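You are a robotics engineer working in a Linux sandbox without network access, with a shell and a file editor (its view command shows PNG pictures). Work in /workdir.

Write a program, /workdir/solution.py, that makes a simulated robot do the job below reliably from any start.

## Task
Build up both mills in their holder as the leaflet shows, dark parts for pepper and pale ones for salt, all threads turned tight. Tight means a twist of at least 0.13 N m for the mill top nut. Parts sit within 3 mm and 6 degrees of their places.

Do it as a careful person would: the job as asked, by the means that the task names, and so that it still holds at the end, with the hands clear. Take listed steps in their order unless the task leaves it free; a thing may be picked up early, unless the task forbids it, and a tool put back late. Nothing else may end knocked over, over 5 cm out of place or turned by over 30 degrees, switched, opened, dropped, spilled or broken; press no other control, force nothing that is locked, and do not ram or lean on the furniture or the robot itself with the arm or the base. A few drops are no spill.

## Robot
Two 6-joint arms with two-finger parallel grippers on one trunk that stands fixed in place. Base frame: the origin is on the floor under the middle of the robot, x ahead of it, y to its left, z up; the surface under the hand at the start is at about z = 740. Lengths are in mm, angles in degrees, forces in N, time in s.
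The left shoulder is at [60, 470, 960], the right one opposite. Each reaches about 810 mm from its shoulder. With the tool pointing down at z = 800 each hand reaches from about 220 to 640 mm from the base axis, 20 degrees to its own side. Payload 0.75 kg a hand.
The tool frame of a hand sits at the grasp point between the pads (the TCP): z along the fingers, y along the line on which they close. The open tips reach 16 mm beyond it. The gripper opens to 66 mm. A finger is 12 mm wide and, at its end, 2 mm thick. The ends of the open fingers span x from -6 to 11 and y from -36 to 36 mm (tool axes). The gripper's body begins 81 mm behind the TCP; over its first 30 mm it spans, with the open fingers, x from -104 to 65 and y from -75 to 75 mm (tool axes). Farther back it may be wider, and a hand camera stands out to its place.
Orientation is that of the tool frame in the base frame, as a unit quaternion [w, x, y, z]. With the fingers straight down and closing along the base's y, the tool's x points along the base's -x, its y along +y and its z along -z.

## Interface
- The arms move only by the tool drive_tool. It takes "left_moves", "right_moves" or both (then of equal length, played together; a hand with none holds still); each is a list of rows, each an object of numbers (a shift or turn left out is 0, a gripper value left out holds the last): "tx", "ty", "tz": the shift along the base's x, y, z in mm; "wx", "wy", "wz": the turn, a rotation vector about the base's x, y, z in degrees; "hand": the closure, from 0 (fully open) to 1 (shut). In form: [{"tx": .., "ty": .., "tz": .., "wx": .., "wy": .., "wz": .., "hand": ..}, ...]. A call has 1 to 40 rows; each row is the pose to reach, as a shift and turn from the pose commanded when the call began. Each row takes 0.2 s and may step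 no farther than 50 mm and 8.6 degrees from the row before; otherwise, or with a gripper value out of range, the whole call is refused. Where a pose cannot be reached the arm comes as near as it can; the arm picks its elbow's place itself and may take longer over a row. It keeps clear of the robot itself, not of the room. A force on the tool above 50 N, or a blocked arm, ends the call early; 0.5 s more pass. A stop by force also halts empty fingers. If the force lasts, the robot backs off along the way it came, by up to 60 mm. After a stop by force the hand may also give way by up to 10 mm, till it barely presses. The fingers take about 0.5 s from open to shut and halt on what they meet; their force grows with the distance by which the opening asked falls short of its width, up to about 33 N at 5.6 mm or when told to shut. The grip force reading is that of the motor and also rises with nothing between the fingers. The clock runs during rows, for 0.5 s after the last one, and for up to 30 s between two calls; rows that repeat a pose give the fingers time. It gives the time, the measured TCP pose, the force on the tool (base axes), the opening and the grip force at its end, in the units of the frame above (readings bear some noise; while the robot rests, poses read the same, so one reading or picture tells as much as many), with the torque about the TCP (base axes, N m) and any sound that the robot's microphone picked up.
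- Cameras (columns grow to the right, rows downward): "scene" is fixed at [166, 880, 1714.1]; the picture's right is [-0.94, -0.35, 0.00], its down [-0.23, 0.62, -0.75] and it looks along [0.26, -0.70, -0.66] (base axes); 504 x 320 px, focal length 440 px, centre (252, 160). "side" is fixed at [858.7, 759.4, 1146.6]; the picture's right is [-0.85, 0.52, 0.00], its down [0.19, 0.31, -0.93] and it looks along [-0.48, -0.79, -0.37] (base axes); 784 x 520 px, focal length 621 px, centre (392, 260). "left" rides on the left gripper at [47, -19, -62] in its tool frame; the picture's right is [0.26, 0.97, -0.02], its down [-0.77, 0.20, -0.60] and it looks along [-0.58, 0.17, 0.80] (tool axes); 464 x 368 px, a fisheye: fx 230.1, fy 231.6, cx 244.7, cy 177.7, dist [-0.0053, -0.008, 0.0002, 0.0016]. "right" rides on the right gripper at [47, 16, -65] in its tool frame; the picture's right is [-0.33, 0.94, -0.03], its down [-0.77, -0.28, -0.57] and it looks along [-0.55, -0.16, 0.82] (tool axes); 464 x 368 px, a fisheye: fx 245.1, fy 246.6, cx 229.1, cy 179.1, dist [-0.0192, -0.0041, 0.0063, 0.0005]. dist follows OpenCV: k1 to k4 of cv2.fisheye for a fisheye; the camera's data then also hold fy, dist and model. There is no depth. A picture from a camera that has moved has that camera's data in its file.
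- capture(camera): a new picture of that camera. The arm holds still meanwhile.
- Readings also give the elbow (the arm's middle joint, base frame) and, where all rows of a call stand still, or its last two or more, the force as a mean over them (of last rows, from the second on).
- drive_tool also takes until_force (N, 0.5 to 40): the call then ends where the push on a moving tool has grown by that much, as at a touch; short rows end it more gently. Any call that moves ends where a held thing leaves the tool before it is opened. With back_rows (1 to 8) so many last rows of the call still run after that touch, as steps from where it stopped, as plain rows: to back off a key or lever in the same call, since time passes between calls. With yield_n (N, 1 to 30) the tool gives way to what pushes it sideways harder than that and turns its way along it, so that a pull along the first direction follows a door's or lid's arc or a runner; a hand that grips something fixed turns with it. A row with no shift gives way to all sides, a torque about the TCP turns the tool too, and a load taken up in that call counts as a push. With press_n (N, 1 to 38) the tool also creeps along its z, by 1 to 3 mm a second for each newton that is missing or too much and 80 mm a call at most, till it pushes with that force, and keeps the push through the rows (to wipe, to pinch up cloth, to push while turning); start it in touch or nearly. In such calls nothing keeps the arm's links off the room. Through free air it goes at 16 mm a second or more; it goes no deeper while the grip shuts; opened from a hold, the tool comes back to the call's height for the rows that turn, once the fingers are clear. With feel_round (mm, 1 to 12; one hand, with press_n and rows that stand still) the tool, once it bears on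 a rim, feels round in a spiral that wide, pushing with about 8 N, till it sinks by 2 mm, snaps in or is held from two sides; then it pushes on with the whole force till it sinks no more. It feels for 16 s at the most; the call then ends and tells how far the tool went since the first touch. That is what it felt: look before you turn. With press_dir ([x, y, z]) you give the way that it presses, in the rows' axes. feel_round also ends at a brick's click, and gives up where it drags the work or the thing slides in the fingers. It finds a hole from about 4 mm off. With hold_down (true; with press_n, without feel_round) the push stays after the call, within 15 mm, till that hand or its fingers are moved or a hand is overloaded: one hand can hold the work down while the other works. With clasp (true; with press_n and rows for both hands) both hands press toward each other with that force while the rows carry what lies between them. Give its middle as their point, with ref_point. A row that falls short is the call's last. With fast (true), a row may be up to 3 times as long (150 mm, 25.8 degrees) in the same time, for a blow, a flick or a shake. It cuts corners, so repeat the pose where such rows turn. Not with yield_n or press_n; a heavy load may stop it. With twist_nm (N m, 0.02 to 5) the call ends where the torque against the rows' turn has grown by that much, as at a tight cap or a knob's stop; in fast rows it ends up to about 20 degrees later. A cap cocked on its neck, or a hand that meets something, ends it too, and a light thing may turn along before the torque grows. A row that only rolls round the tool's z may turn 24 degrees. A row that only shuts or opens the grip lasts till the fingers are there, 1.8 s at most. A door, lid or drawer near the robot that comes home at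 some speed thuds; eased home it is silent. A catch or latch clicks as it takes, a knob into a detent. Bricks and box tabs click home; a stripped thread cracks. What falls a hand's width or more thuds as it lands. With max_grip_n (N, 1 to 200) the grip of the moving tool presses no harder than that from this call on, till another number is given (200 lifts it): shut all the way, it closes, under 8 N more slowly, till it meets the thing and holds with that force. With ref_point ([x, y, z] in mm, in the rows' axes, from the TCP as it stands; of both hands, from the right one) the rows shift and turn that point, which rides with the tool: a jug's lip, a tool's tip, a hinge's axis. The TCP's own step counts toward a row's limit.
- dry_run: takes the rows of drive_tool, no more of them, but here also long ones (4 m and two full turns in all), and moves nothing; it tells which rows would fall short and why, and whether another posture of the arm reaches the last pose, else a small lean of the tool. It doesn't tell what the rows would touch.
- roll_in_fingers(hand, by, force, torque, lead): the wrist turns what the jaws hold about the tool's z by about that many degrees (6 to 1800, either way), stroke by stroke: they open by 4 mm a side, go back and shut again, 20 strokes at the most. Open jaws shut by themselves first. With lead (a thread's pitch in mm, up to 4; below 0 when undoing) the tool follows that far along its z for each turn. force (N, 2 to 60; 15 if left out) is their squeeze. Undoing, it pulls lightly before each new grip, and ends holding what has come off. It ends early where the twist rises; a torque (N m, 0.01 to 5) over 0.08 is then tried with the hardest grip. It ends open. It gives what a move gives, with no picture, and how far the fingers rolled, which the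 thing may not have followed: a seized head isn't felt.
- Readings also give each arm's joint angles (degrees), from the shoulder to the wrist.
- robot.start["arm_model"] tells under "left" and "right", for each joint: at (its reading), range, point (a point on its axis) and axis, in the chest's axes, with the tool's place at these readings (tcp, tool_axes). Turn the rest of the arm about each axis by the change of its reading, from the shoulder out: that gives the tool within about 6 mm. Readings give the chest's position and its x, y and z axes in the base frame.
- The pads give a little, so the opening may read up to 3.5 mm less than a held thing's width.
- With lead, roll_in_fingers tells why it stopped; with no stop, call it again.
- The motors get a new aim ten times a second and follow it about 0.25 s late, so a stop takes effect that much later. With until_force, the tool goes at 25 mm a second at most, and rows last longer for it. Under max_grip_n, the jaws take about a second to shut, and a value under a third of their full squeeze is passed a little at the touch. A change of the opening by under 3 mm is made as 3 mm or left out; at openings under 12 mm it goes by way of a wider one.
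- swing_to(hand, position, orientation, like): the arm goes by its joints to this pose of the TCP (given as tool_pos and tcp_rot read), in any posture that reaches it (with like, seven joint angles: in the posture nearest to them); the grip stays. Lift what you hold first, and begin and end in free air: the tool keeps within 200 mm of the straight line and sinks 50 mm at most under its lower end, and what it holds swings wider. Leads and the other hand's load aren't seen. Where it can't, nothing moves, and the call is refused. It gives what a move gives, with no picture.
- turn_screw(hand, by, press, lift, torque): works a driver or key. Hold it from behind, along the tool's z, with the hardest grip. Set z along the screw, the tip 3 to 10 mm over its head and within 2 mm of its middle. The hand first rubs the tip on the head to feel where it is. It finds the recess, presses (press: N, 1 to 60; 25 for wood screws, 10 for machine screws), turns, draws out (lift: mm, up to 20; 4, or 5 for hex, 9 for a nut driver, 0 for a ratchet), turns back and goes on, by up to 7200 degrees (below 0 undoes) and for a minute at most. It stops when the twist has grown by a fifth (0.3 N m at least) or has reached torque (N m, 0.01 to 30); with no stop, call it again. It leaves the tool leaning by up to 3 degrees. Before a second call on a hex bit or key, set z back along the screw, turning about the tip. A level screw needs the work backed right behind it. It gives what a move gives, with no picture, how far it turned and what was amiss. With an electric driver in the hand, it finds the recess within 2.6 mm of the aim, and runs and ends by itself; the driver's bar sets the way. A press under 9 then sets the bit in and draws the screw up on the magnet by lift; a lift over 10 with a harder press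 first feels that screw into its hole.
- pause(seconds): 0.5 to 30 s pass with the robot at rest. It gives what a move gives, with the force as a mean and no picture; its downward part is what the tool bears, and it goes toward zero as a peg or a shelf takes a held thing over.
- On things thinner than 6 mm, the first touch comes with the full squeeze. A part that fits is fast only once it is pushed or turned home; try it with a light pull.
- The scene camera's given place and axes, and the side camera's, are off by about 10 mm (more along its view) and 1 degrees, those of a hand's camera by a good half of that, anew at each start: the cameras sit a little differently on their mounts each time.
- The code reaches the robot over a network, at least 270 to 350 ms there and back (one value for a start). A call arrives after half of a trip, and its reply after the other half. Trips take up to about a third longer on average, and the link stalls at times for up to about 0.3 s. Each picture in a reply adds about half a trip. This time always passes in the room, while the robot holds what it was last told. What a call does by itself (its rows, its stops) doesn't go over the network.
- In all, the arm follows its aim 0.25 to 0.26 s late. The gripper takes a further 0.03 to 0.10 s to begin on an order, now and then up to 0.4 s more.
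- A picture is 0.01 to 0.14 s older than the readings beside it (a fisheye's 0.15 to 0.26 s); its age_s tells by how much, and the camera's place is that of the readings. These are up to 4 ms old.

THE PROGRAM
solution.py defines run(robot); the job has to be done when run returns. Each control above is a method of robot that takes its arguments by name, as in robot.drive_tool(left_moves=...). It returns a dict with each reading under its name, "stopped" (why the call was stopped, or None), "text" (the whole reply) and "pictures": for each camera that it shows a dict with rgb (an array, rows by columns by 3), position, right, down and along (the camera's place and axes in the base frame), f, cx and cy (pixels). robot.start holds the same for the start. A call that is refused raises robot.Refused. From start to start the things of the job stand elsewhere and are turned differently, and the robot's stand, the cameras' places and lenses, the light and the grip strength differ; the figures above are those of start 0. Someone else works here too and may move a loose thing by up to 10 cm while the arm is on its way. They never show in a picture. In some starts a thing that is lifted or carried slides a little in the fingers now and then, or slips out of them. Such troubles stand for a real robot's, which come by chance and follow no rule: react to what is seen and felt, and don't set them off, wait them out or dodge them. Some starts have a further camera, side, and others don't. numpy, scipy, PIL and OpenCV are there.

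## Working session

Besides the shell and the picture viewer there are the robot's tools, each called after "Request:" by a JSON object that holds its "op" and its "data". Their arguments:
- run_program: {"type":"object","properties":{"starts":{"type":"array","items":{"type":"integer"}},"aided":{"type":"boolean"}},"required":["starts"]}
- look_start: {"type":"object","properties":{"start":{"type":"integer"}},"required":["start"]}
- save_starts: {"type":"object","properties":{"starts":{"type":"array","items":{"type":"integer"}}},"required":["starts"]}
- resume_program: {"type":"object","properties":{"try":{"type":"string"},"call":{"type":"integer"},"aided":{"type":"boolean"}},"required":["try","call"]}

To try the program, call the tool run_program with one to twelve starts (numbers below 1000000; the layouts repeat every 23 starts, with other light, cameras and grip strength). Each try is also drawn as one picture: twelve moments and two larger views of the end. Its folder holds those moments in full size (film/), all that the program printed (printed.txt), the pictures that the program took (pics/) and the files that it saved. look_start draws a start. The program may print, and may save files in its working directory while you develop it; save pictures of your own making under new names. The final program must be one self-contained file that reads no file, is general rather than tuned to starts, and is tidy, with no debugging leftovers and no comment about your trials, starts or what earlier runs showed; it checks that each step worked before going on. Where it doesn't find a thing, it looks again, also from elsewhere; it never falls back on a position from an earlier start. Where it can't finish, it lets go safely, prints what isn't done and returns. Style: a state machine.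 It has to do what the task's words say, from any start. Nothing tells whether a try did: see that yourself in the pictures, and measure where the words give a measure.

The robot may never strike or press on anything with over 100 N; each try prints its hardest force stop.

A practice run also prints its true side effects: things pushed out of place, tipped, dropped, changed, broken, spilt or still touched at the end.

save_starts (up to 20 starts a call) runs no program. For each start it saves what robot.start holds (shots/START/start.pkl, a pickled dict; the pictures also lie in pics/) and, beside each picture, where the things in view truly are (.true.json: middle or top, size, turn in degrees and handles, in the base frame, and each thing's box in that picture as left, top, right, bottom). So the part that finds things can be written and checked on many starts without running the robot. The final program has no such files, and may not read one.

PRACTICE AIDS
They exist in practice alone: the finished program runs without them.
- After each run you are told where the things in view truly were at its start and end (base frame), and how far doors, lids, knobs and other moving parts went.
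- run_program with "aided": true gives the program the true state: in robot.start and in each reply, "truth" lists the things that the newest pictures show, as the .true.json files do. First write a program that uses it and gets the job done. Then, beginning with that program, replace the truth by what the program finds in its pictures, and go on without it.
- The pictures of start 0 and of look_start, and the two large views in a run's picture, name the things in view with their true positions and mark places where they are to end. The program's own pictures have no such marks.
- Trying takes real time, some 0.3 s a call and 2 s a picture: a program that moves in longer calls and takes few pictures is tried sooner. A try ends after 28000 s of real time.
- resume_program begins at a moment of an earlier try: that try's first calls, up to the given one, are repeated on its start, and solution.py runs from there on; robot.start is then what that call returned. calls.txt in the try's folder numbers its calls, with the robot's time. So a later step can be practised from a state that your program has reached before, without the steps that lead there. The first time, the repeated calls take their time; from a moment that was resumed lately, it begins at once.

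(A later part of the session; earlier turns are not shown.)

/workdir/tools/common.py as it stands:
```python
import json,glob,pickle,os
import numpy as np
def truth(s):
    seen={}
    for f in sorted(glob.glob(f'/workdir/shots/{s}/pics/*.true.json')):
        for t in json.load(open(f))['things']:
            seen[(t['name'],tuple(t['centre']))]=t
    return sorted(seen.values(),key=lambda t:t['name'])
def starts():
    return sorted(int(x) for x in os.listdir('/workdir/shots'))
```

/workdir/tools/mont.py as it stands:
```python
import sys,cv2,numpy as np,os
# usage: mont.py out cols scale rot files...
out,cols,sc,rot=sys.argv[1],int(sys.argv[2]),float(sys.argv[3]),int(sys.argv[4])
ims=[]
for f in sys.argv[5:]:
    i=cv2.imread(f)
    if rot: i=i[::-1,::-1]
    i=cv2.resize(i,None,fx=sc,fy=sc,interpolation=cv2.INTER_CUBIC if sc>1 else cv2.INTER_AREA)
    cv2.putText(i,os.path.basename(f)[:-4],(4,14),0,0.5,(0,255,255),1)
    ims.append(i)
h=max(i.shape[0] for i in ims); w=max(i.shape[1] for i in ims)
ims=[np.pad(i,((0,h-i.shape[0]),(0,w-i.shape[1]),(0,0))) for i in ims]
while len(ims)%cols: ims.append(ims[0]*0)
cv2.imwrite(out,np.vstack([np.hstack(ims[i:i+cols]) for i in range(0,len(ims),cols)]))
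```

View /workdir/view/a.png

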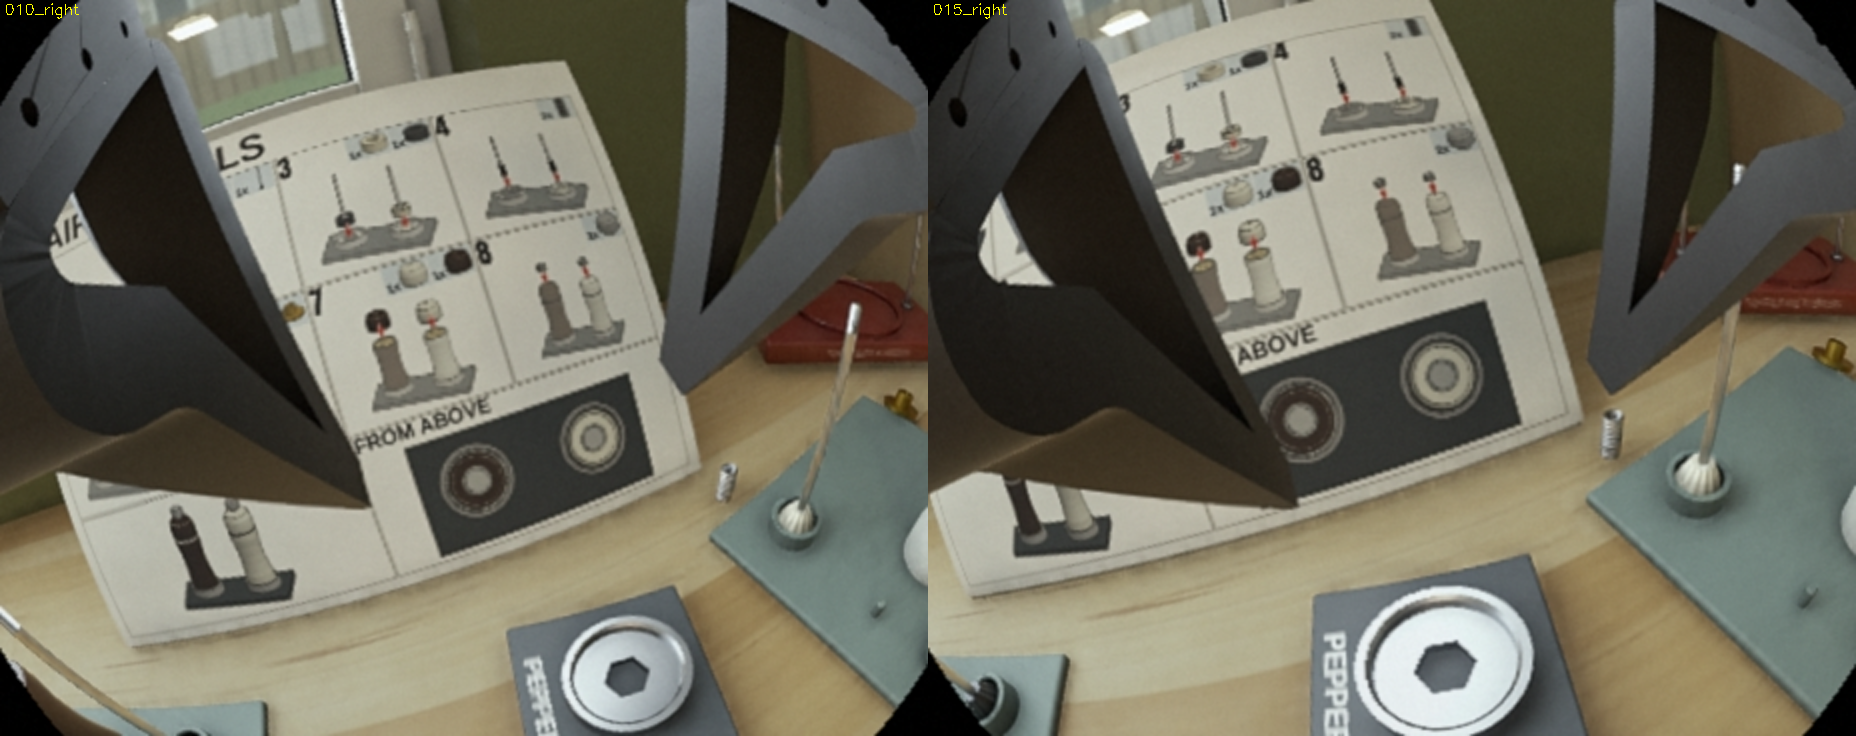

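View /workdir/view/b.png

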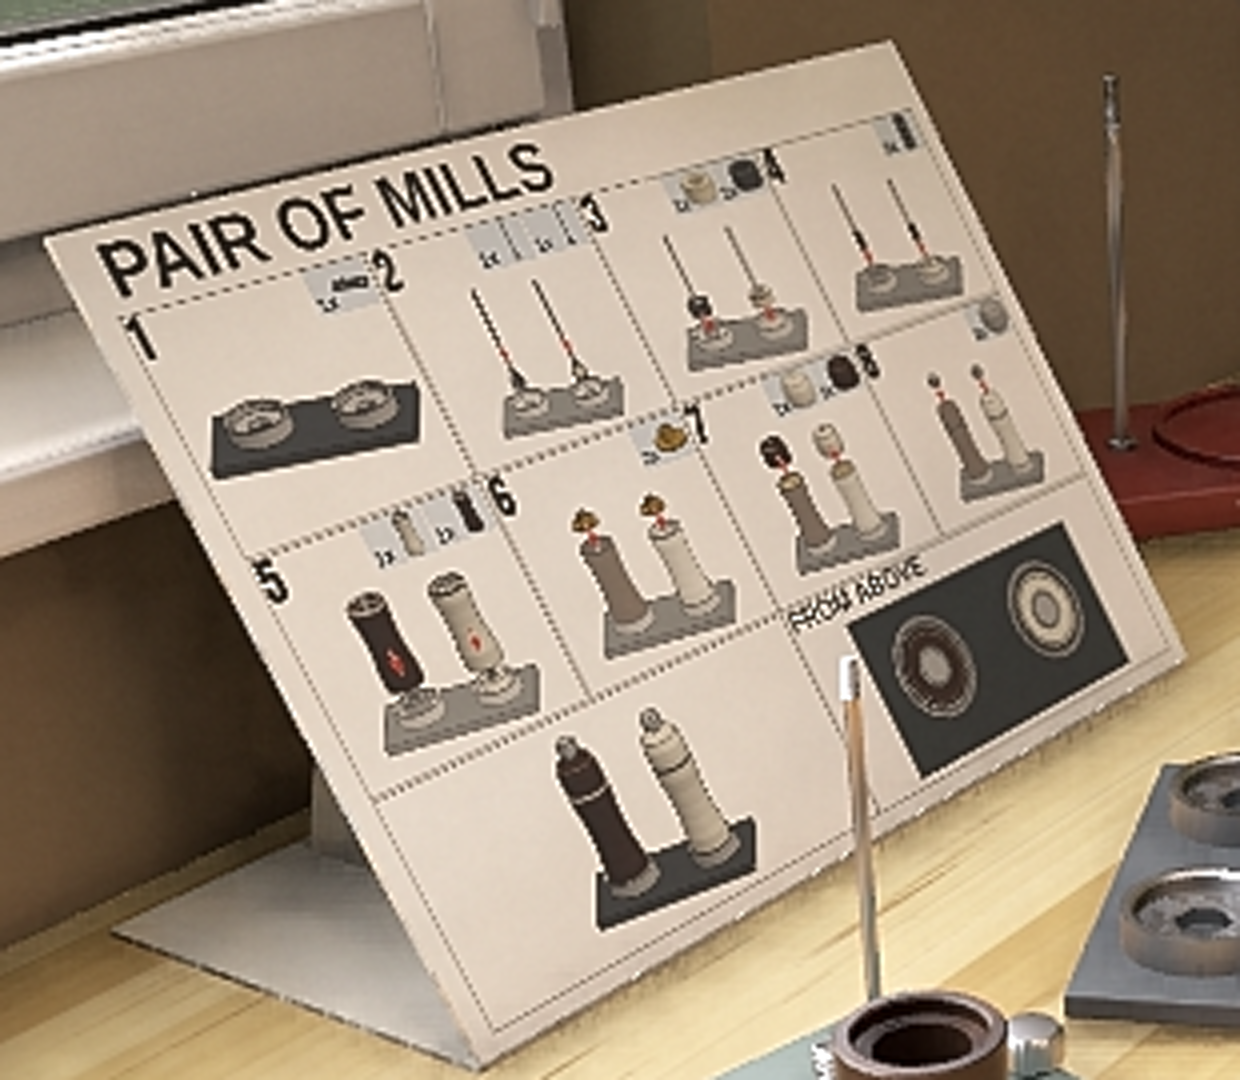

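```bash
cd /workdir; python3 tools/mont.py view/a.png 3 1.4 1 runs/004_start0/pics/{018,020,022,025,033,045}_right.png
```

```text
(no output)
```

View /workdir/view/a.png

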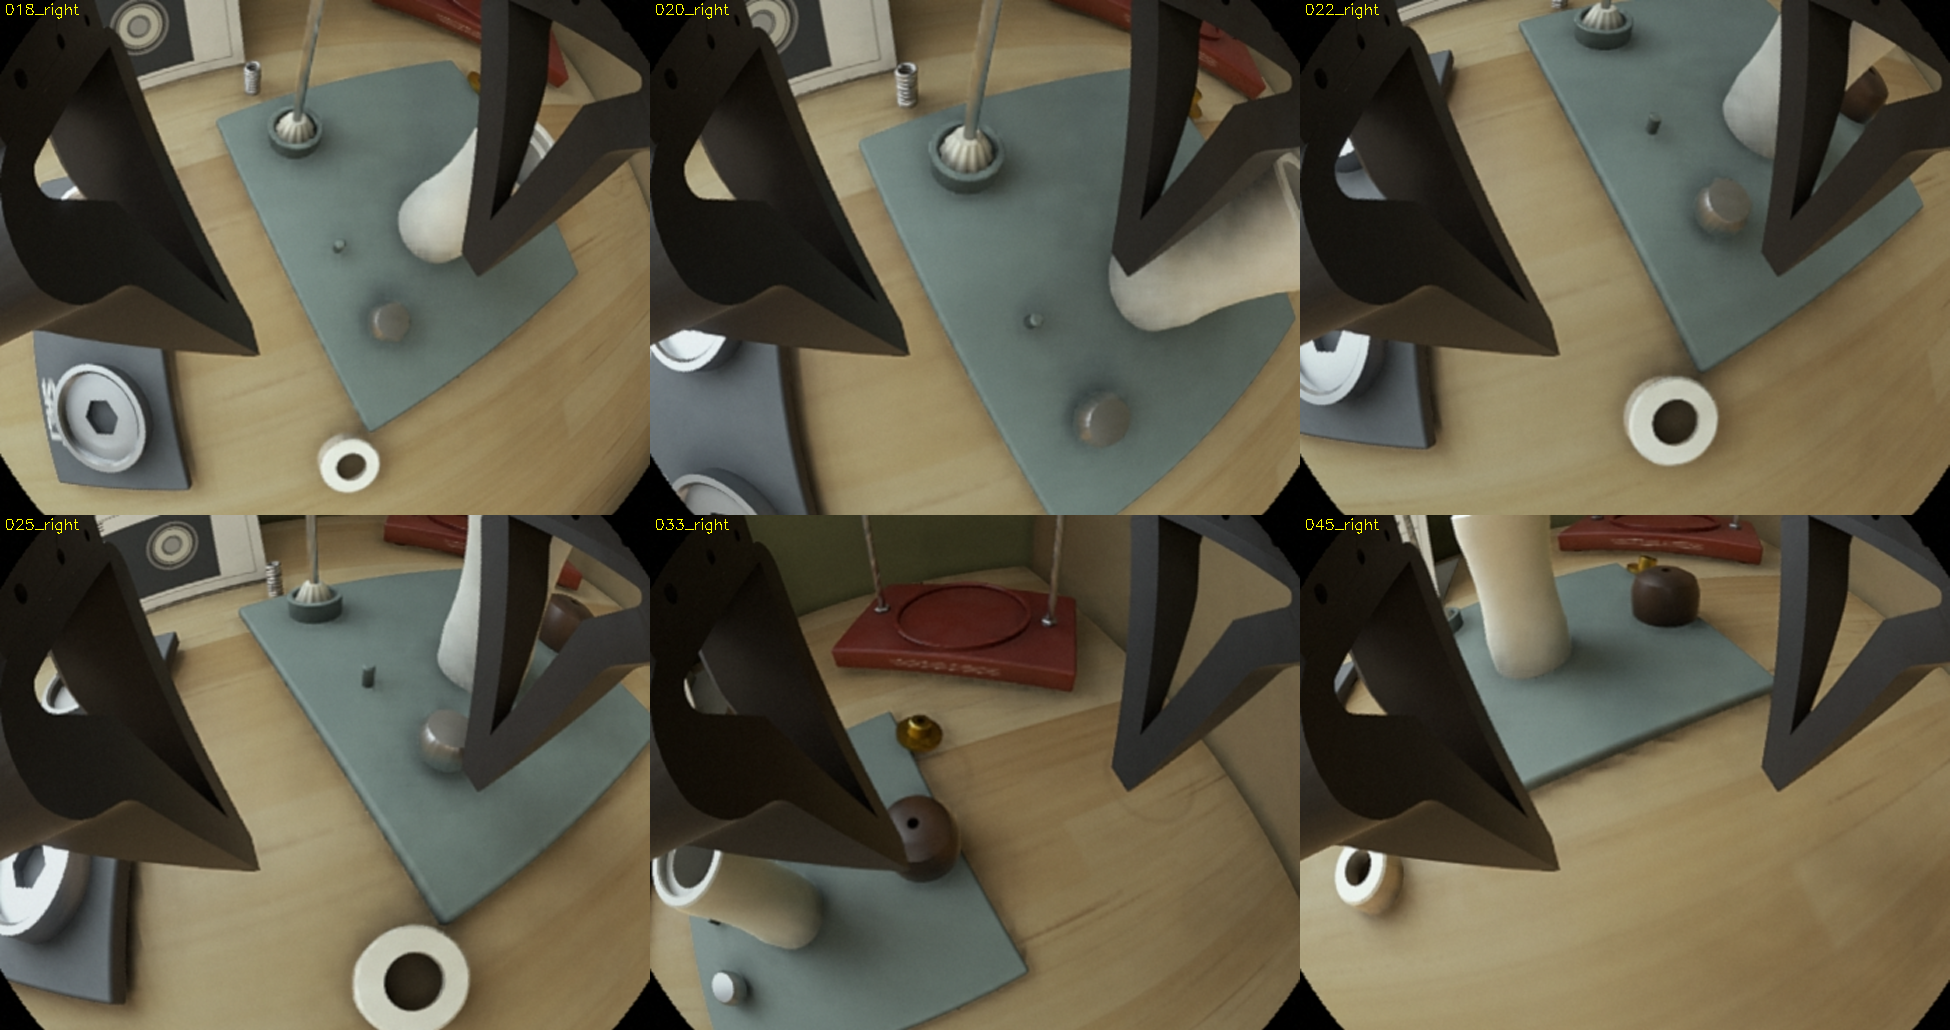

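```bash
cd /workdir; cat > tools/geo.py <<'E'
import numpy as np
from scipy.spatial.transform import Rotation as Rot
def q2R(q): return Rot.from_quat([q[1],q[2],q[3],q[0]]).as_matrix()
def rv(v): return Rot.from_rotvec(np.radians(v)).as_matrix()
def vr(R): return np.degrees(Rot.from_matrix(R).as_rotvec())
def camR(p):
    u,_,v=np.linalg.svd(np.array([p['right'],p['down'],p['along']]).T); return u@v
def proj(p,X):
    r=np.hypot(X[...,0],X[...,1])+1e-9
    if 'dist' in p:
        t=np.arctan2(r,X[...,2]); k=p['dist']; t2=t*t
        d=t*(1+t2*(k[0]+t2*(k[1]+t2*(k[2]+t2*k[3]))))/r
    else: d=1/X[...,2]
    return np.stack([p['cx']+p['f']*d*X[...,0],p['cy']+p.get('fy',p['f'])*d*X[...,1]],-1)
def rays(p,uv):
    uv=np.asarray(uv,float)
    x=(uv[...,0]-p['cx'])/p['f']; y=(uv[...,1]-p['cy'])/p.get('fy',p['f'])
    if 'dist' not in p:
        v=np.stack([x,y,np.ones_like(x)],-1); return v/np.linalg.norm(v,axis=-1,keepdims=True)
    d=np.hypot(x,y)+1e-9; t=d.copy(); k=p['dist']
    for _ in range(8):
        t2=t*t; t=d/(1+t2*(k[0]+t2*(k[1]+t2*(k[2]+t2*k[3]))))
    return np.stack([np.sin(t)*x/d,np.sin(t)*y/d,np.cos(t)],-1)
E
python3 - <<'E'
import sys; sys.path.insert(0,'tools')
from common import *
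from geo import *
from scipy.optimize import least_squares
np.set_printoptions(precision=1,suppress=True,linewidth=200)
for s in starts()[:14]+[23,24]:
    d=pickle.load(open(f'shots/{s}/start.pkl','rb'))
    for side in('left','right'):
        p=d['pictures'][side]; R=camR(p); c=p['position']
        Rt=q2R(d[side+'_tcp_rot']); pt=np.array(d[side+'_tool_pos'])
        th=[t for t in json.load(open(f'shots/{s}/pics/000_{side}.true.json'))['things'] if t['name'].split()[-1] in('ring','nut','spring','head') and t['tilt']==0 and t['box'][0]>1 and t['box'][2]<462 and t['box'][3]<366]
        a=np.linspace(0,6.283,40)
        def res(x):
            o=[]
            for t in th:
                r=t['size'][0]/2; h=t['size'][2]/2
                prof=[(1,-1),(1,1)] if t['name'].split()[-1] in('ring','spring') else [(.9,-1),(1,-.3),(.95,.4),(.6,1)]
                X=np.vstack([np.c_[r*k*np.cos(a),r*k*np.sin(a),0*a+h*z] for k,z in prof])+t['centre']
                uv=proj(p,(X-c-x[3:])@(rv(x[:3])@R))
                o+=list(np.r_[uv.min(0),uv.max(0)]+0.5-t['box'])
            return np.r_[o,x[3:]/20]
        f=least_squares(res,np.zeros(6),loss='soft_l1')
        print(s,side,len(th),'rot',f.x[:3],'pos',f.x[3:],'rms %.1f'%np.std(f.fun),'mount',Rt.T@(c-pt),(Rt.T@R)[:,2].round(2)*100,p['f'],p['cx'],p['cy'],p['rgb'].shape)
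E
```

```text
Traceback (most recent call last):
  File "<stdin>", line 11, in <module>
KeyError: 'box'
```

```bash
cd /workdir; head -c 900 shots/0/pics/000_left.true.json; echo; grep -c box shots/*/pics/000_left.true.json | head -5; python3 - <<'E'
import sys; sys.path.insert(0,'tools')
from common import *
from geo import *
np.set_printoptions(precision=1,suppress=True,linewidth=200)
for s in starts()[:10]+[23,24]:
    d=pickle.load(open(f'shots/{s}/start.pkl','rb'))
    o=[s]
    for side in('left','right'):
        p=d['pictures'][side]; R=camR(p); c=p['position']
        Rt=q2R(d[side+'_tcp_rot']); pt=np.array(d[side+'_tool_pos'])
        o+=[side,Rt.T@(c-pt),(Rt.T@R)[:,2].round(2)*100,p['f'],p['cx'],p['cy']]
    print(*o,d['pictures']['scene']['position'],d['pictures']['side']['position'])
E
python3 tools/mont.py view/a.png 4 1 1 shots/{1,2,3,5,6,7}/pics/000_{left,right}.png
```

```text
{"time_s": 0.0, "things": [{"name": "mill holder", "centre": [540.0, -108.0, 754.0], "size": [196.0, 93.0, 28.0], "yaw": 165.0, "tilt": 0, "foot_top_z": [740.0, 768.0], "box": [87, 93, 133, 122]}, {"name": "pepper grinder shaft", "centre": [628.0, 99.0, 821.0], "size": [24.0, 23.0, 148.0], "yaw": -120.0, "tilt": 0, "foot_top_z": [747.0, 895.0], "box": [211, 210, 225, 282]}, {"name": "pepper grinder ring", "centre": [652.0, 339.0, 747.0], "size": [32.0, 32.0, 15.0], "yaw": 70.0, "tilt": 0, "foot_top_z": [740.0, 755.0], "box": [314, 221, 331, 235]}, {"name": "mill spring", "centre": [560.0, 320.0, 753.0], "size": [11.0, 11.0, 26.0], "yaw": -175.0, "tilt": 0, "foot_top_z": [740.0, 766.0], "box": [330, 194, 340, 208]}, {"name": "pepper mill body", "centre": [623.0, 160.0, 796.0], "size": [47.0, 47.0, 98.0], "yaw": 171.0, "tilt": 0, "foot_top_z": [747.0, 845.0], "box": [237, 204, 267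, 262]}, 
shots/0/pics/000_left.true.json:1
shots/1/pics/000_left.true.json:1
shots/10/pics/000_left.true.json:1
shots/11/pics/000_left.true.json:1
shots/12/pics/000_left.true.json:1
0 left [ 46.4 -18.2 -62.5] [-58.  17.  80.] 230.1 244.7 177.7 right [ 47.5  16.3 -65.4] [-55. -16.  82.] 245.1 229.1 179.1 [ 166.   880.  1714.1] [ 858.7  759.4 1146.6]
1 left [ 44.1  -7.9 -63.2] [-57.  22.  79.] 241.3 232.3 179.2 right [ 47.7  12.2 -67.1] [-56. -10.  82.] 236.2 229.2 188.7 [ 693.3  619.4 1545.5] [ 191.6  832.8 1160.4]
2 left [ 47.8 -16.8 -65.1] [-52.  18.  84.] 234.5 222.9 195.0 right [ 47.3   8.  -62.6] [-61. -14.  78.] 241.8 238.9 182.3 [ 178.9  734.9 1388.8] [-202.2 1491.3 1229.6]
3 left [ 49.2 -13.2 -67.2] [-57.  20.  80.] 258.5 226.0 179.6 right [ 47.6  19.4 -62.6] [-56. -17.  81.] 260.2 231.3 182.7 [ 448.3  999.5 1553.7] [-152.7 1372.  1490.7]
5 left [ 47.3  -8.6 -62.9] [-57.  19.  80.] 251.4 238.9 173.0 right [ 51.2  20.8 -62. ] [-60. -12.  79.] 242.6 225.5 185.3 [ 844.9  613.9 1353.8] [-136.2  944.3 1391.9]
6 left [ 51.5  -9.1 -66. ] [-59.  10.  80.] 237.7 229.4 180.5 right [ 49.3   9.8 -65.6] [-55. -14.  82.] 240.4 230.4 182.2 [ 769.5  665.8 1489.3] [-249.9  941.2 1394.9]
7 left [ 43.8 -14.2 -62.9] [-62.  14.  77.] 242.9 225.9 189.6 right [ 52.4   7.3 -63.8] [-62. -22.  75.] 245.9 230.7 184.4 [ 203.4 -559.8 1653.7] [  70.4  790.  1206.6]
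8 left [ 49.6 -17.  -65. ] [-62.  24.  75.] 251.9 232.1 192.1 right [ 45.4  18.1 -65.5] [-57.  -8.  82.] 238.2 219.9 183.9 [ 385.9  703.7 1453.6] [ 170.9 1486.8 1525.9]
9 left [ 49.6 -14.2 -68.3] [-62.  15.  77.] 242.6 225.8 174.3 right [ 49.6  17.2 -67.6] [-62. -11.  78.] 246.4 225.0 195.0 [-104.3  580.3 1919.8] [ 136.5  839.8 1105.2]
10 left [ 54.9  -7.9 -66.3] [-55.  11.  83.] 244.2 229.3 180.8 right [ 56.6  14.2 -66.9] [-55. -16.  82.] 254.1 225.3 182.4 [ 652.5  535.5 1642.2] [ -21.4  706.1 1232.2]
23 left [ 49.8 -15.7 -64.6] [-53.   8.  84.] 244.2 218.1 173.0 right [ 48.3  10.4 -62.3] [-63. -11.  77.] 249.9 243.3 173.0 [ 168.7  665.7 1400.9] [ -80.7 1370.8 1585.4]
24 left [ 53.9 -15.  -65.7] [-55.  22.  81.] 248.5 218.1 188.8 right [ 52.2  16.4 -62.7] [-63. -17.  76.] 245.7 245.9 185.5 [ 521.8  516.7 1679.6] [-239.3  958.2 1374.9]
```

View /workdir/view/a.png

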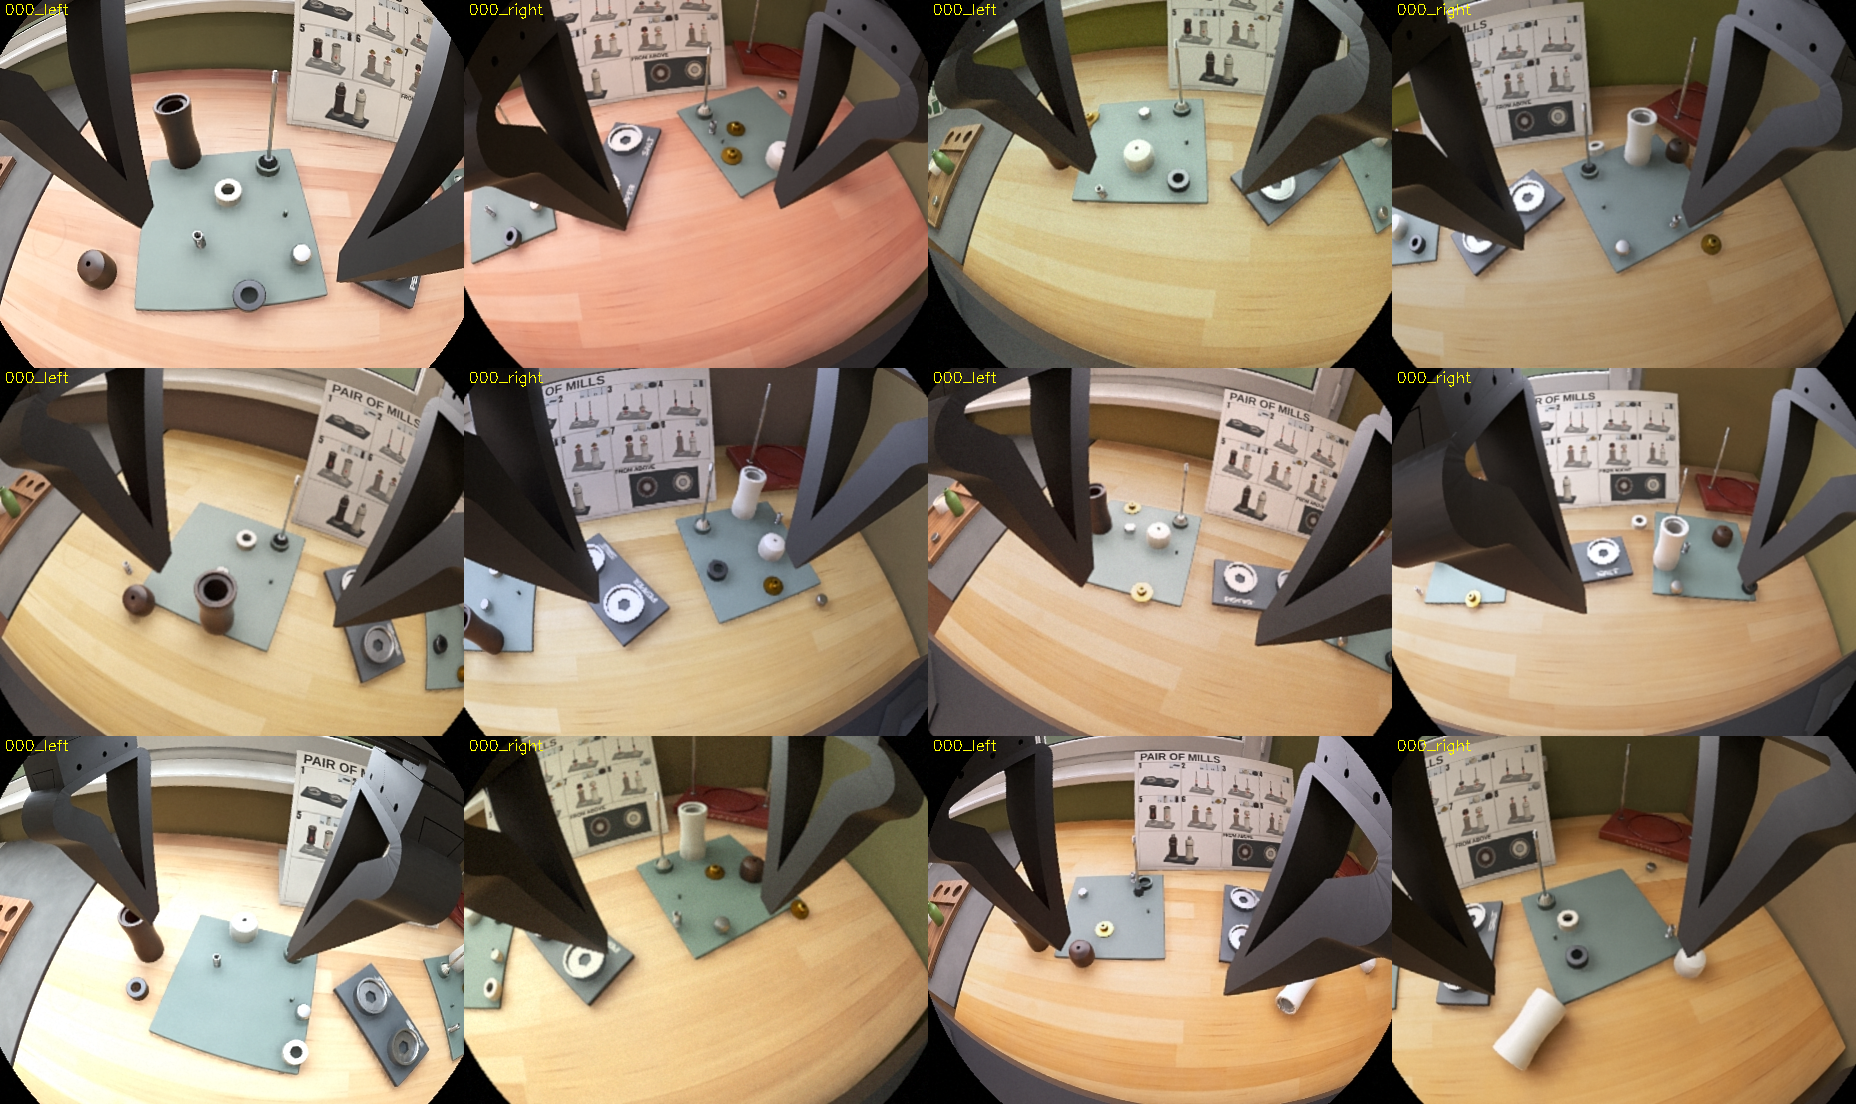

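```bash
cd /workdir; python3 - <<'E'
import sys; sys.path.insert(0,'tools')
from common import *
from geo import *
from scipy.optimize import least_squares
np.set_printoptions(precision=1,suppress=True,linewidth=200)
for s in starts()[:12]+[23,24]:
    d=pickle.load(open(f'shots/{s}/start.pkl','rb'))
    for side in('left','right'):
        p=d['pictures'][side]; R=camR(p); c=p['position']
        th=[t for t in json.load(open(f'shots/{s}/pics/000_{side}.true.json'))['things'] if 'box' in t and t['name'].split()[-1] in('ring','nut','spring','head','body') and t['tilt']==0 and t['box'][0]>1 and t['box'][2]<462 and t['box'][3]<366]
        if len(th)<3: continue
        a=np.linspace(0,6.283,40)
        def res(x):
            o=[]
            for t in th:
                r=t['size'][0]/2; h=t['size'][2]/2
                prof=[(1,-1),(1,1)] if t['name'].split()[-1] in('ring','spring') else [(.95,-1),(.95,1)] if 'body' in t['name'] else [(.9,-1),(1,-.3),(.95,.4),(.6,1)]
                X=np.vstack([np.c_[r*k*np.cos(a),r*k*np.sin(a),0*a+h*z] for k,z in prof])+t['centre']
                uv=proj(p,(X-c-x[3:])@(rv(x[:3])@R))
                o+=list(np.r_[uv.min(0),uv.max(0)]-t['box'])
            return np.r_[o,x[3:]/20]
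        f=least_squares(res,np.zeros(6),loss='soft_l1');f=least_squares(res,f.x,loss='cauchy')
        print(s,side,len(th),'rot',f.x[:3],'pos',f.x[3:],'med %.1f'%np.median(abs(f.fun)),np.median(abs(res(np.zeros(6)))).round(1))
E
```

```text
0 left 8 rot [ 0.8 -4.1 -2.1] pos [  1.5  -9.4 -10. ] med 0.8 11.8
0 right 6 rot [ 0.6 -2.  -5.6] pos [ 5.6  7.5 -1.8] med 0.6 4.6
1 left 6 rot [-0.8 -1.7 -3.2] pos [ -0.5  -0.1 -19. ] med 0.4 5.6
1 right 6 rot [-0.5  1.5 -1.1] pos [ 0.5 -5.5  2.8] med 0.6 4.9
2 left 7 rot [-0.1  1.7  1.6] pos [-0.3 -2.3  2.7] med 0.4 4.0
2 right 5 rot [0.7 1.5 3.6] pos [ 0.6 -0.7  3.9] med 0.3 6.9
3 left 4 rot [-3.6 -0.1  2.3] pos [-2.8 -5.9 -8.3] med 0.3 10.0
3 right 7 rot [-1.3 -0.9 -1.8] pos [  0.9  -8.2 -14.5] med 0.5 4.8
5 left 4 rot [-0.3  0.8 -1.6] pos [-1.6  5.2 -5.9] med 0.4 2.9
5 right 7 rot [-2.  -1.3  2.3] pos [ 7.7 -1.2  0.5] med 0.4 3.0
6 left 7 rot [ 1.2 -1.3 -1. ] pos [-14.1  -6.7   3.4] med 0.7 1.9
6 right 6 rot [-2.3 -1.6 -0.3] pos [-5.6  7.2 -4. ] med 0.5 3.4
7 left 5 rot [-1.7  1.1 -6.1] pos [ 9.2 11.7  5.7] med 0.5 10.8
7 right 5 rot [-1.   2.4  1.8] pos [ 16.6 -11.4  -5.4] med 0.4 3.1
8 left 4 rot [-0.6 -1.8 -1.6] pos [ 2.5 -0.6 -6.8] med 0.4 5.7
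9 left 9 rot [ 2.4 -4.6  0.4] pos [-13.  -10.7 -18.4] med 0.6 3.9
9 right 7 rot [1.8 0.8 0.6] pos [ -5.1 -15.7   4. ] med 0.5 3.5
10 left 6 rot [ 0.7 -3.4  1.3] pos [ -0.6   7.1 -20. ] med 0.4 7.1
10 right 5 rot [ 0.3  1.6 -3.8] pos [ 0.6  2.3 -9.7] med 0.5 10.2
11 left 4 rot [ 1.7 -1.1  0.1] pos [-9.1  9.  -3.2] med 0.4 4.5
11 right 5 rot [ 0.4  0.5 -0.8] pos [-2.2 -8.  -5.8] med 0.4 4.9
12 left 6 rot [ 2.5 -0.8 -2. ] pos [ 10.2  -5.5 -10.5] med 0.5 5.5
12 right 5 rot [-3.5 -2.6 -1.6] pos [-18.8   8.9  -5.9] med 0.3 4.1
23 left 6 rot [ 1.3 -2.7 -2.2] pos [ -2.5 -10.2  12.9] med 0.6 7.1
23 right 4 rot [-2.5 -2.4 -5.1] pos [-7.2 14.7 -5.4] med 0.3 4.9
24 left 6 rot [ 2.8  1.6 -3.5] pos [  7.6  -7.7 -16.7] med 0.4 3.8
24 right 8 rot [-1.1  3.8 -0.5] pos [-0.9  2.1 13.8] med 0.7 7.4
```

```bash
cd /workdir; cat > tools/exp_base.py <<'E'
import numpy as np, pickle, time
from scipy.spatial.transform import Rotation as Rot
np.set_printoptions(precision=2,suppress=True,linewidth=200)
DOWN=np.diag([-1.,1.,-1.])
def q2R(q): return Rot.from_quat([q[1],q[2],q[3],q[0]]).as_matrix()
def rv(v): return Rot.from_rotvec(np.radians(v)).as_matrix()
def vr(R): return np.degrees(Rot.from_matrix(R).as_rotvec())
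def Rz(a): return rv([0,0,a])
def Ry(a): return rv([0,a,0])
UP,FORE,HAND,BEND=np.hypot(300,60),300.,200.,np.degrees(np.arctan2(60,300))-0.085
UP=305.85
SH={'left':np.array([60,470,960.]),'right':np.array([60,-470,960.])}
SG={'left':-1,'right':1}
def fk(side,q):
    s=SG[side]; A=Rz(s*q[0]); B=A@Ry(q[1]+q[2]); R=B@Rz(s*q[3])@Ry(q[4])@Rz(s*q[5])
    return SH[side]+UP*(A@Ry(q[1]+BEND))[:,2]+FORE*B[:,2]+HAND*R[:,2],R
def ik(side,p,R,near=None):
    s=SG[side]; w=p-HAND*R[:,2]-SH[side]; d=np.linalg.norm(w)
    c=(d*d-UP*UP-FORE*FORE)/(2*UP*FORE)
    if c>1: return None
    e=np.arccos(c); a=np.arctan2(np.hypot(w[0],w[1]),w[2])-np.arctan2(FORE*np.sin(e),UP+FORE*np.cos(e))
    q0=np.degrees(np.arctan2(w[1],w[0])); q1=np.degrees(a)-BEND; q2=np.degrees(e)+BEND
    M=(Rz(q0)@Ry(q1+q2)).T@R
    q3,q4,q5=np.degrees([np.arctan2(M[1,2],M[0,2]),np.arccos(np.clip(M[2,2],-1,1)),np.arctan2(M[2,1],-M[2,0])])
    q=np.array([s*q0,q1,q2,s*q3,q4,s*q5])
    if near is not None:
        alt=q+[0,0,0,180,-2*q[4],180]
        c=[near+(x-near+180)%360-180 for x in (q,alt)]
        q=min(c,key=lambda x:abs(x-near).sum())
    return q
def ori(az,pitch,roll=0): return Rz(az)@Ry(180-pitch)@Rz(roll)
LOG=[]
class Arm:
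    def __init__(s,robot,side):
        s.r=robot; s.side=side; s.last=robot.start
        s.p=np.array(robot.start[side+'_tool_pos'],float); s.R=q2R(robot.start[side+'_tcp_rot'])
    def pos(s): return np.array(s.last[s.side+'_tool_pos'])
    def rot(s): return q2R(s.last[s.side+'_tcp_rot'])
    def q(s): return np.delete(s.last[s.side+'_joint angles'],2)
    def rows(s,poses,hand=None,**kw):
        rows=[]
        for p,R in poses:
            row=dict(zip(('tx','ty','tz','wx','wy','wz'),map(float,np.r_[p-s.p,vr(R@s.R.T)])))
            if hand is not None: row['hand']=hand
            rows.append(row)
        s.last=s.r.drive_tool(**{s.side+'_moves':rows},**kw)
        s.p,s.R=poses[-1]
        LOG.append(dict(side=s.side,cp=s.p,cR=s.R,read={k:v for k,v in s.last.items() if k not in('pictures',)}))
        extra=[l for l in s.last['text'].split('\n') if not l.startswith(('left_','right_','chest','time_s')) and 'joints allow' not in l]
        if extra: print('   >>',extra)
        return s.last
    def move(s,p=None,R=None,hand=None,step=35,astep=8,hold=1,**kw):
        p=s.p if p is None else np.array(p,float); R=s.R if R is None else R
        assert ik(s.side,p,R) is not None,p
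        d=p-s.p; w=vr(R@s.R.T)
        n=max(1,int(np.ceil(max(np.linalg.norm(d)/step,np.linalg.norm(w)/astep))))
        return s.rows([(s.p+d*i/n,rv(w*i/n)@s.R) for i in list(range(1,n+1))+[n]*hold],hand,**kw)
    def snap(s):
        c=s.r.capture(camera=s.side)
        LOG.append(dict(side=s.side,pic=c['pictures'][s.side],truth=c.get('truth'),read={k:v for k,v in s.last.items() if k not in('pictures','truth')}))
        return c
    def show(s,tag=''):
        l=s.last;k=s.side
        print(tag,'t',l['time_s'],'cmd',s.p.round(1),'err',(s.pos()-s.p).round(1),vr(s.rot()@s.R.T).round(1),'dq',(ik(k,s.pos(),s.rot(),s.q())-ik(k,s.p,s.R,s.q())).round(2),'F',l[k+'_contact_force'],'gap',l[k+'_finger_gap'],l[k+'_finger_force'],l['stopped'] or '')
def save(): pickle.dump(LOG,open('log.pkl','wb'))
E
cat tools/exp_base.py > solution.py; cat >> solution.py <<'E'
def plan(side,n,rng):
    s=SG[side]; out=[]
    while len(out)<n:
        p=np.array([rng.uniform(330,620),-s*rng.uniform(-30,420),rng.uniform(945,1020)])
        low=len(out)>=n-10
        if low: p=np.array([rng.uniform(300,380),-s*rng.uniform(-50,100),rng.uniform(800,950)])
        if len(out)==n-10: p[2]=960
        R=Rz(s*rng.uniform(-10,70))@Ry(180-(rng.uniform(10,40) if low else rng.uniform(-30,20)))@rv([rng.uniform(-12,12),0,0])@Rz(rng.uniform(-25,25))
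        q=ik(side,p,R)
        if q is None or q[2]<35 or q[4]>118 or q[4]<20: continue
        if out and min((lambda q:-1 if q is None else q[4])(ik(side,out[-1][0]*(1-t)+p*t,rv(vr(R@out[-1][1].T)*t)@out[-1][1])) for t in np.linspace(0,1,10))<15: continue
        out.append((p,R))
    return out
def run(robot):
    t0=time.time()
    L=Arm(robot,'left'); R=Arm(robot,'right')
    for A in(L,R):
        print(A.q(),ik(A.side,A.pos(),A.rot()))
        A.move(hold=2);A.show('zero')
    L.move([300,330,1000],DOWN)
    rng=np.random.default_rng(0)
    for A in(R,L):
        for p,Q in plan(A.side,32,rng):
            A.move(p,Q,hold=3); A.snap()
        A.move([330,A.p[1],1000],ori(0,20))
        A.move([300,-SG[A.side]*330,1000],ori(0,-25))
        for h in(0,.3,.6,1): A.move(hand=h,hold=2); A.snap(); A.show()
        A.move(hand=0)
    save(); print(time.time()-t0)
E
python3 -c "
import solution as s,numpy as np
print(len(s.plan('right',32,np.random.default_rng(0))))"
```

```text
32
```

Request:
{"op": "run_program", "data": {"starts": [2,5], "aided": true}}

```text
start 2: the program ran to its end; ended at 241 s after 153 calls; force stops 0; side effects: none; picture: runs/005_start2/film.png
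truly, at the start (base frame, mm): mill holder middle [514.0, -52.0, 764.0], turned 133.0 degrees; pepper grinder shaft middle [604.0, -206.0, 836.0], turned 179.0 degrees; pepper grinder ring middle [459.0, 136.0, 765.0], turned -55.0 degrees; mill spring middle [415.0, 251.0, 771.0], turned -83.0 degrees; pepper mill body middle [478.0, 371.0, 801.0], turned 6.0 degrees; shaft guide middle [577.0, 346.0, 764.0], turned -43.0 degrees; pepper mill head middle [638.0, -388.0, 775.0], turned 59.0 degrees; salt grinder shaft middle [617.0, 160.0, 836.0], turned 121.0 degrees; salt grinder ring middle [664.0, -222.0, 762.0], turned 101.0 degrees; mill spring middle [480.0, -342.0, 771.0], turned 58.0 degrees; salt mill body middle [638.0, -304.0, 809.0], turned -88.0 degrees; shaft guide middle [437.0, -404.0, 758.0], turned 75.0 degrees; salt mill head middle [491.0, 209.0, 775.0], turned -34.0 degrees; mill top nut middle [591.0, 228.0, 766.0], turned 21.0 degrees; mill top nut middle [445.0, -251.0, 766.0], turned 118.0 degrees; parts board middle [529.0, 217.0, 760.0], turned -81.0 degrees
truly, at the end (base frame, mm): mill holder middle [514.0, -52.0, 764.0], turned 133.0 degrees; pepper grinder shaft middle [604.0, -206.0, 836.0], turned 179.0 degrees; pepper grinder ring middle [459.0, 136.0, 765.0], turned -55.0 degrees; mill spring middle [415.0, 251.0, 771.0], turned -83.0 degrees; pepper mill body middle [478.0, 371.0, 801.0], turned 6.0 degrees; shaft guide middle [577.0, 346.0, 764.0], turned -43.0 degrees; pepper mill head middle [638.0, -388.0, 775.0], turned 59.0 degrees; salt grinder shaft middle [617.0, 160.0, 836.0], turned 121.0 degrees; salt grinder ring middle [664.0, -222.0, 762.0], turned 101.0 degrees; mill spring middle [480.0, -342.0, 771.0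], turned 58.0 degrees; salt mill body middle [638.0, -304.0, 809.0], turned -88.0 degrees; shaft guide middle [437.0, -404.0, 758.0], turned 75.0 degrees; salt mill head middle [491.0, 209.0, 775.0], turned -34.0 degrees; mill top nut middle [591.0, 228.0, 766.0], turned 21.0 degrees; mill top nut middle [445.0, -251.0, 766.0], turned 118.0 degrees; parts board middle [559.0, -300.0, 760.0], turned -68.0 degrees
[53.  21.4 69.7  0.  89.8 52.6] [53.   21.37 69.67 -0.05 89.79 52.65]
zero t 1.3 cmd [ 338.1  101.3 1012.3] err [0.1 0.2 0. ] [ 0.1 -0.1 -0. ] dq [ 0.04 -0.    0.01 -0.16  0.02  0.05] F [-3.1, 4.6, -3.8] gap 66.1 0.1 
[40.4  6.2 85.4 -0.1 89.4 40. ] [40.42  6.19 85.35 -0.08 89.43 40.08]
zero t 2.8 cmd [ 355.6 -218.6 1043.8] err [0.  0.1 0. ] [0. 0. 0.] dq [ 0.01  0.01 -0.02  0.    0.    0.01] F [1.1, 2.2, 1.9] gap 66.1 0.0 
 t 115.3 cmd [ 300. -330. 1000.] err [ 1.7  0.  -0.6] [-0.  -0.  -0.2] dq [-0.13  0.27 -0.23 -0.02 -0.08  0.1 ] F [10.2, 4.1, 0.7] gap 66.1 0.1 
 t 117.5 cmd [ 300. -330. 1000.] err [ 1.8 -0.1 -0.5] [ 0.2 -0.  -0.2] dq [-0.25  0.23 -0.19  0.12 -0.13 -0.15] F [8.6, 4.3, -0.6] gap 45.9 0.1 
 t 119.8 cmd [ 300. -330. 1000.] err [ 1.6 -0.2 -0.7] [ 0.2  0.1 -0.2] dq [-0.27  0.27 -0.17  0.15 -0.08 -0.18] F [9.5, 4.2, 1.5] gap 26.0 0.0 
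 t 121.9 cmd [ 300. -330. 1000.] err [ 1.5 -0.2 -0.7] [ 0.2  0.1 -0.2] dq [-0.27  0.25 -0.15  0.15 -0.09 -0.18] F [7.8, 3.5, -0.3] gap 0.0 25.9 
 t 231.9 cmd [ 300.  330. 1000.] err [-0.8 -1.3  2.2] [-0.1  0.1  0.4] dq [ 0.08 -0.18 -0.2   0.34  0.3   0.47] F [6.2, -2.3, -1.2] gap 66.1 0.1 
 t 234.1 cmd [ 300.  330. 1000.] err [-0.8 -1.2  2.2] [-0.3  0.1  0.4] dq [ 0.   -0.21 -0.15  0.42  0.27  0.39] F [5.8, -2.5, -1.7] gap 45.9 0.0 
 t 236.3 cmd [ 300.  330. 1000.] err [-0.8 -1.3  2.3] [-0.3  0.1  0.4] dq [ 0.02 -0.21 -0.18  0.43  0.28  0.4 ] F [8.3, -3.9, 0.5] gap 26.0 0.1 
 t 238.4 cmd [ 300.  330. 1000.] err [-0.8 -1.2  2.2] [-0.3  0.1  0.4] dq [ 0.   -0.21 -0.15  0.42  0.27  0.39] F [4.9, -2.7, -0.2] gap 0.0 26.0 
155.27333426475525

start 5: the program ran to its end; ended at 234 s after 153 calls; force stops 0; side effects: none; picture: runs/005_start5/film.png
truly, at the start (base frame, mm): mill holder middle [512.0, -58.0, 746.0], turned -82.0 degrees; pepper grinder shaft middle [612.0, -284.0, 818.0], turned 159.0 degrees; pepper grinder ring middle [415.0, -412.0, 747.0], turned 97.0 degrees; mill spring middle [448.0, 342.0, 745.0], turned -91.0 degrees; pepper mill body middle [561.0, 306.0, 792.0], turned -24.0 degrees; shaft guide middle [434.0, 165.0, 748.0], turned -140.0 degrees; pepper mill head middle [552.0, -393.0, 757.0], turned 127.0 degrees; salt grinder shaft middle [622.0, 142.0, 818.0], turned -30.0 degrees; salt grinder ring middle [620.0, -202.0, 739.0], turned -46.0 degrees; mill spring middle [524.0, -289.0, 753.0], turned -73.0 degrees; salt mill body middle [504.0, -240.0, 792.0], turned 28.0 degrees; shaft guide middle [635.0, 259.0, 748.0], turned -159.0 degrees; salt mill head middle [561.0, 173.0, 757.0], turned 160.0 degrees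; mill top nut middle [564.0, 237.0, 749.0], turned -170.0 degrees; mill top nut middle [434.0, -246.0, 749.0], turned 71.0 degrees; parts board middle [542.0, 208.0, 742.0], turned -88.0 degrees
truly, at the end (base frame, mm): mill holder middle [512.0, -58.0, 746.0], turned -82.0 degrees; pepper grinder shaft middle [612.0, -284.0, 818.0], turned 159.0 degrees; pepper grinder ring middle [415.0, -412.0, 747.0], turned 97.0 degrees; mill spring middle [448.0, 342.0, 745.0], turned -91.0 degrees; pepper mill body middle [561.0, 306.0, 792.0], turned -24.0 degrees; shaft guide middle [434.0, 165.0, 748.0], turned -140.0 degrees; pepper mill head middle [552.0, -393.0, 757.0], turned 127.0 degrees; salt grinder shaft middle [622.0, 142.0, 818.0], turned -30.0 degrees; salt grinder ring middle [620.0, -202.0, 739.0], turned -46.0 degrees; mill spring middle [524.0, -289.0, 753.0], turned -73.0 degrees; salt mill body middle [504.0, -240.0, 792.0], turned 28.0 degrees; shaft guide middle [635.0, 259.0, 748.0], turned -159.0 degrees; salt mill head middle [561.0, 173.0, 757.0], turned 160.0 degrees; mill top nut middle [564.0, 237.0, 749.0], turned -170.0 degrees; mill top nut middle [434.0, -246.0, 749.0], turned 71.0 degrees; parts board middle [521.0, -336.0, 742.0], turned -102.0 degrees
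[ 60.8  18.5  61.9   0.1 100.5  60.5] [ 60.85  18.52  61.85   0.01 100.56  60.62]
zero t 1.3 cmd [ 276.4   82.  1075.8] err [0.  0.1 0. ] [0. 0. 0.] dq [-0.01 -0.02  0.03 -0.   -0.01 -0.01] F [-2.7, 3.1, -3.3] gap 66.0 0.1 
[59.9  8.5 76.5  0.  95.9 59.6] [59.85  8.48 76.46 -0.01 95.98 59.62]
zero t 2.7 cmd [ 260.3 -125.2 1074.4] err [0. 0. 0.] [0. 0. 0.] dq [0. 0. 0. 0. 0. 0.] F [-0.9, -2.3, -2.1] gap 66.0 0.0 
 t 112.8 cmd [ 300. -330. 1000.] err [-0.2  0.9  1.3] [ 0.3  0.5 -0.4] dq [-0.18  0.19 -0.33  0.53  0.51  0.2 ] F [6.6, 3.6, -0.8] gap 66.0 0.0 
 t 114.9 cmd [ 300. -330. 1000.] err [-0.2  0.9  1.3] [ 0.3  0.5 -0.4] dq [-0.18  0.19 -0.33  0.53  0.51  0.2 ] F [8.8, 4.0, 0.3] gap 46.1 0.1 
 t 117.0 cmd [ 300. -330. 1000.] err [-0.2  0.9  1.3] [ 0.3  0.5 -0.4] dq [-0.18  0.19 -0.33  0.53  0.51  0.2 ] F [9.3, 4.4, 1.1] gap 26.0 0.0 
 t 119.1 cmd [ 300. -330. 1000.] err [-0.2  0.9  1.3] [ 0.3  0.5 -0.4] dq [-0.18  0.19 -0.33  0.53  0.51  0.2 ] F [8.9, 2.9, 0.8] gap 0.0 25.7 
 t 225.6 cmd [ 300.  330. 1000.] err [0.1 0.6 0.6] [-0.3 -0.   0.7] dq [-0.38 -0.22  0.14  0.37 -0.12  0.18] F [8.5, -4.2, 0.0] gap 66.0 0.0 
 t 227.7 cmd [ 300.  330. 1000.] err [0.1 0.5 0.6] [-0.3 -0.   0.7] dq [-0.37 -0.22  0.13  0.37 -0.12  0.19] F [8.8, -3.3, 0.3] gap 46.1 0.1 
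 t 229.8 cmd [ 300.  330. 1000.] err [0.  0.6 0.6] [-0.5  0.1  0.2] dq [-0.41 -0.18  0.12  0.41 -0.03 -0.31] F [6.6, -3.2, -1.6] gap 26.0 0.0 
 t 231.9 cmd [ 300.  330. 1000.] err [-1.4  1.2  1. ] [-0.4  0.4  0.2] dq [-0.42 -0.24  0.22  0.43  0.29 -0.3 ] F [2.3, -1.9, -1.2] gap 0.0 25.6 
151.91407704353333
```

```bash
cd /workdir; ls runs runs/*start5
```

```text
runs:
002_start1
004_start0
005_start2
005_start5

runs/005_start5:
calls.txt
film
film.png
log.pkl
pics
printed.txt
solution.py
```

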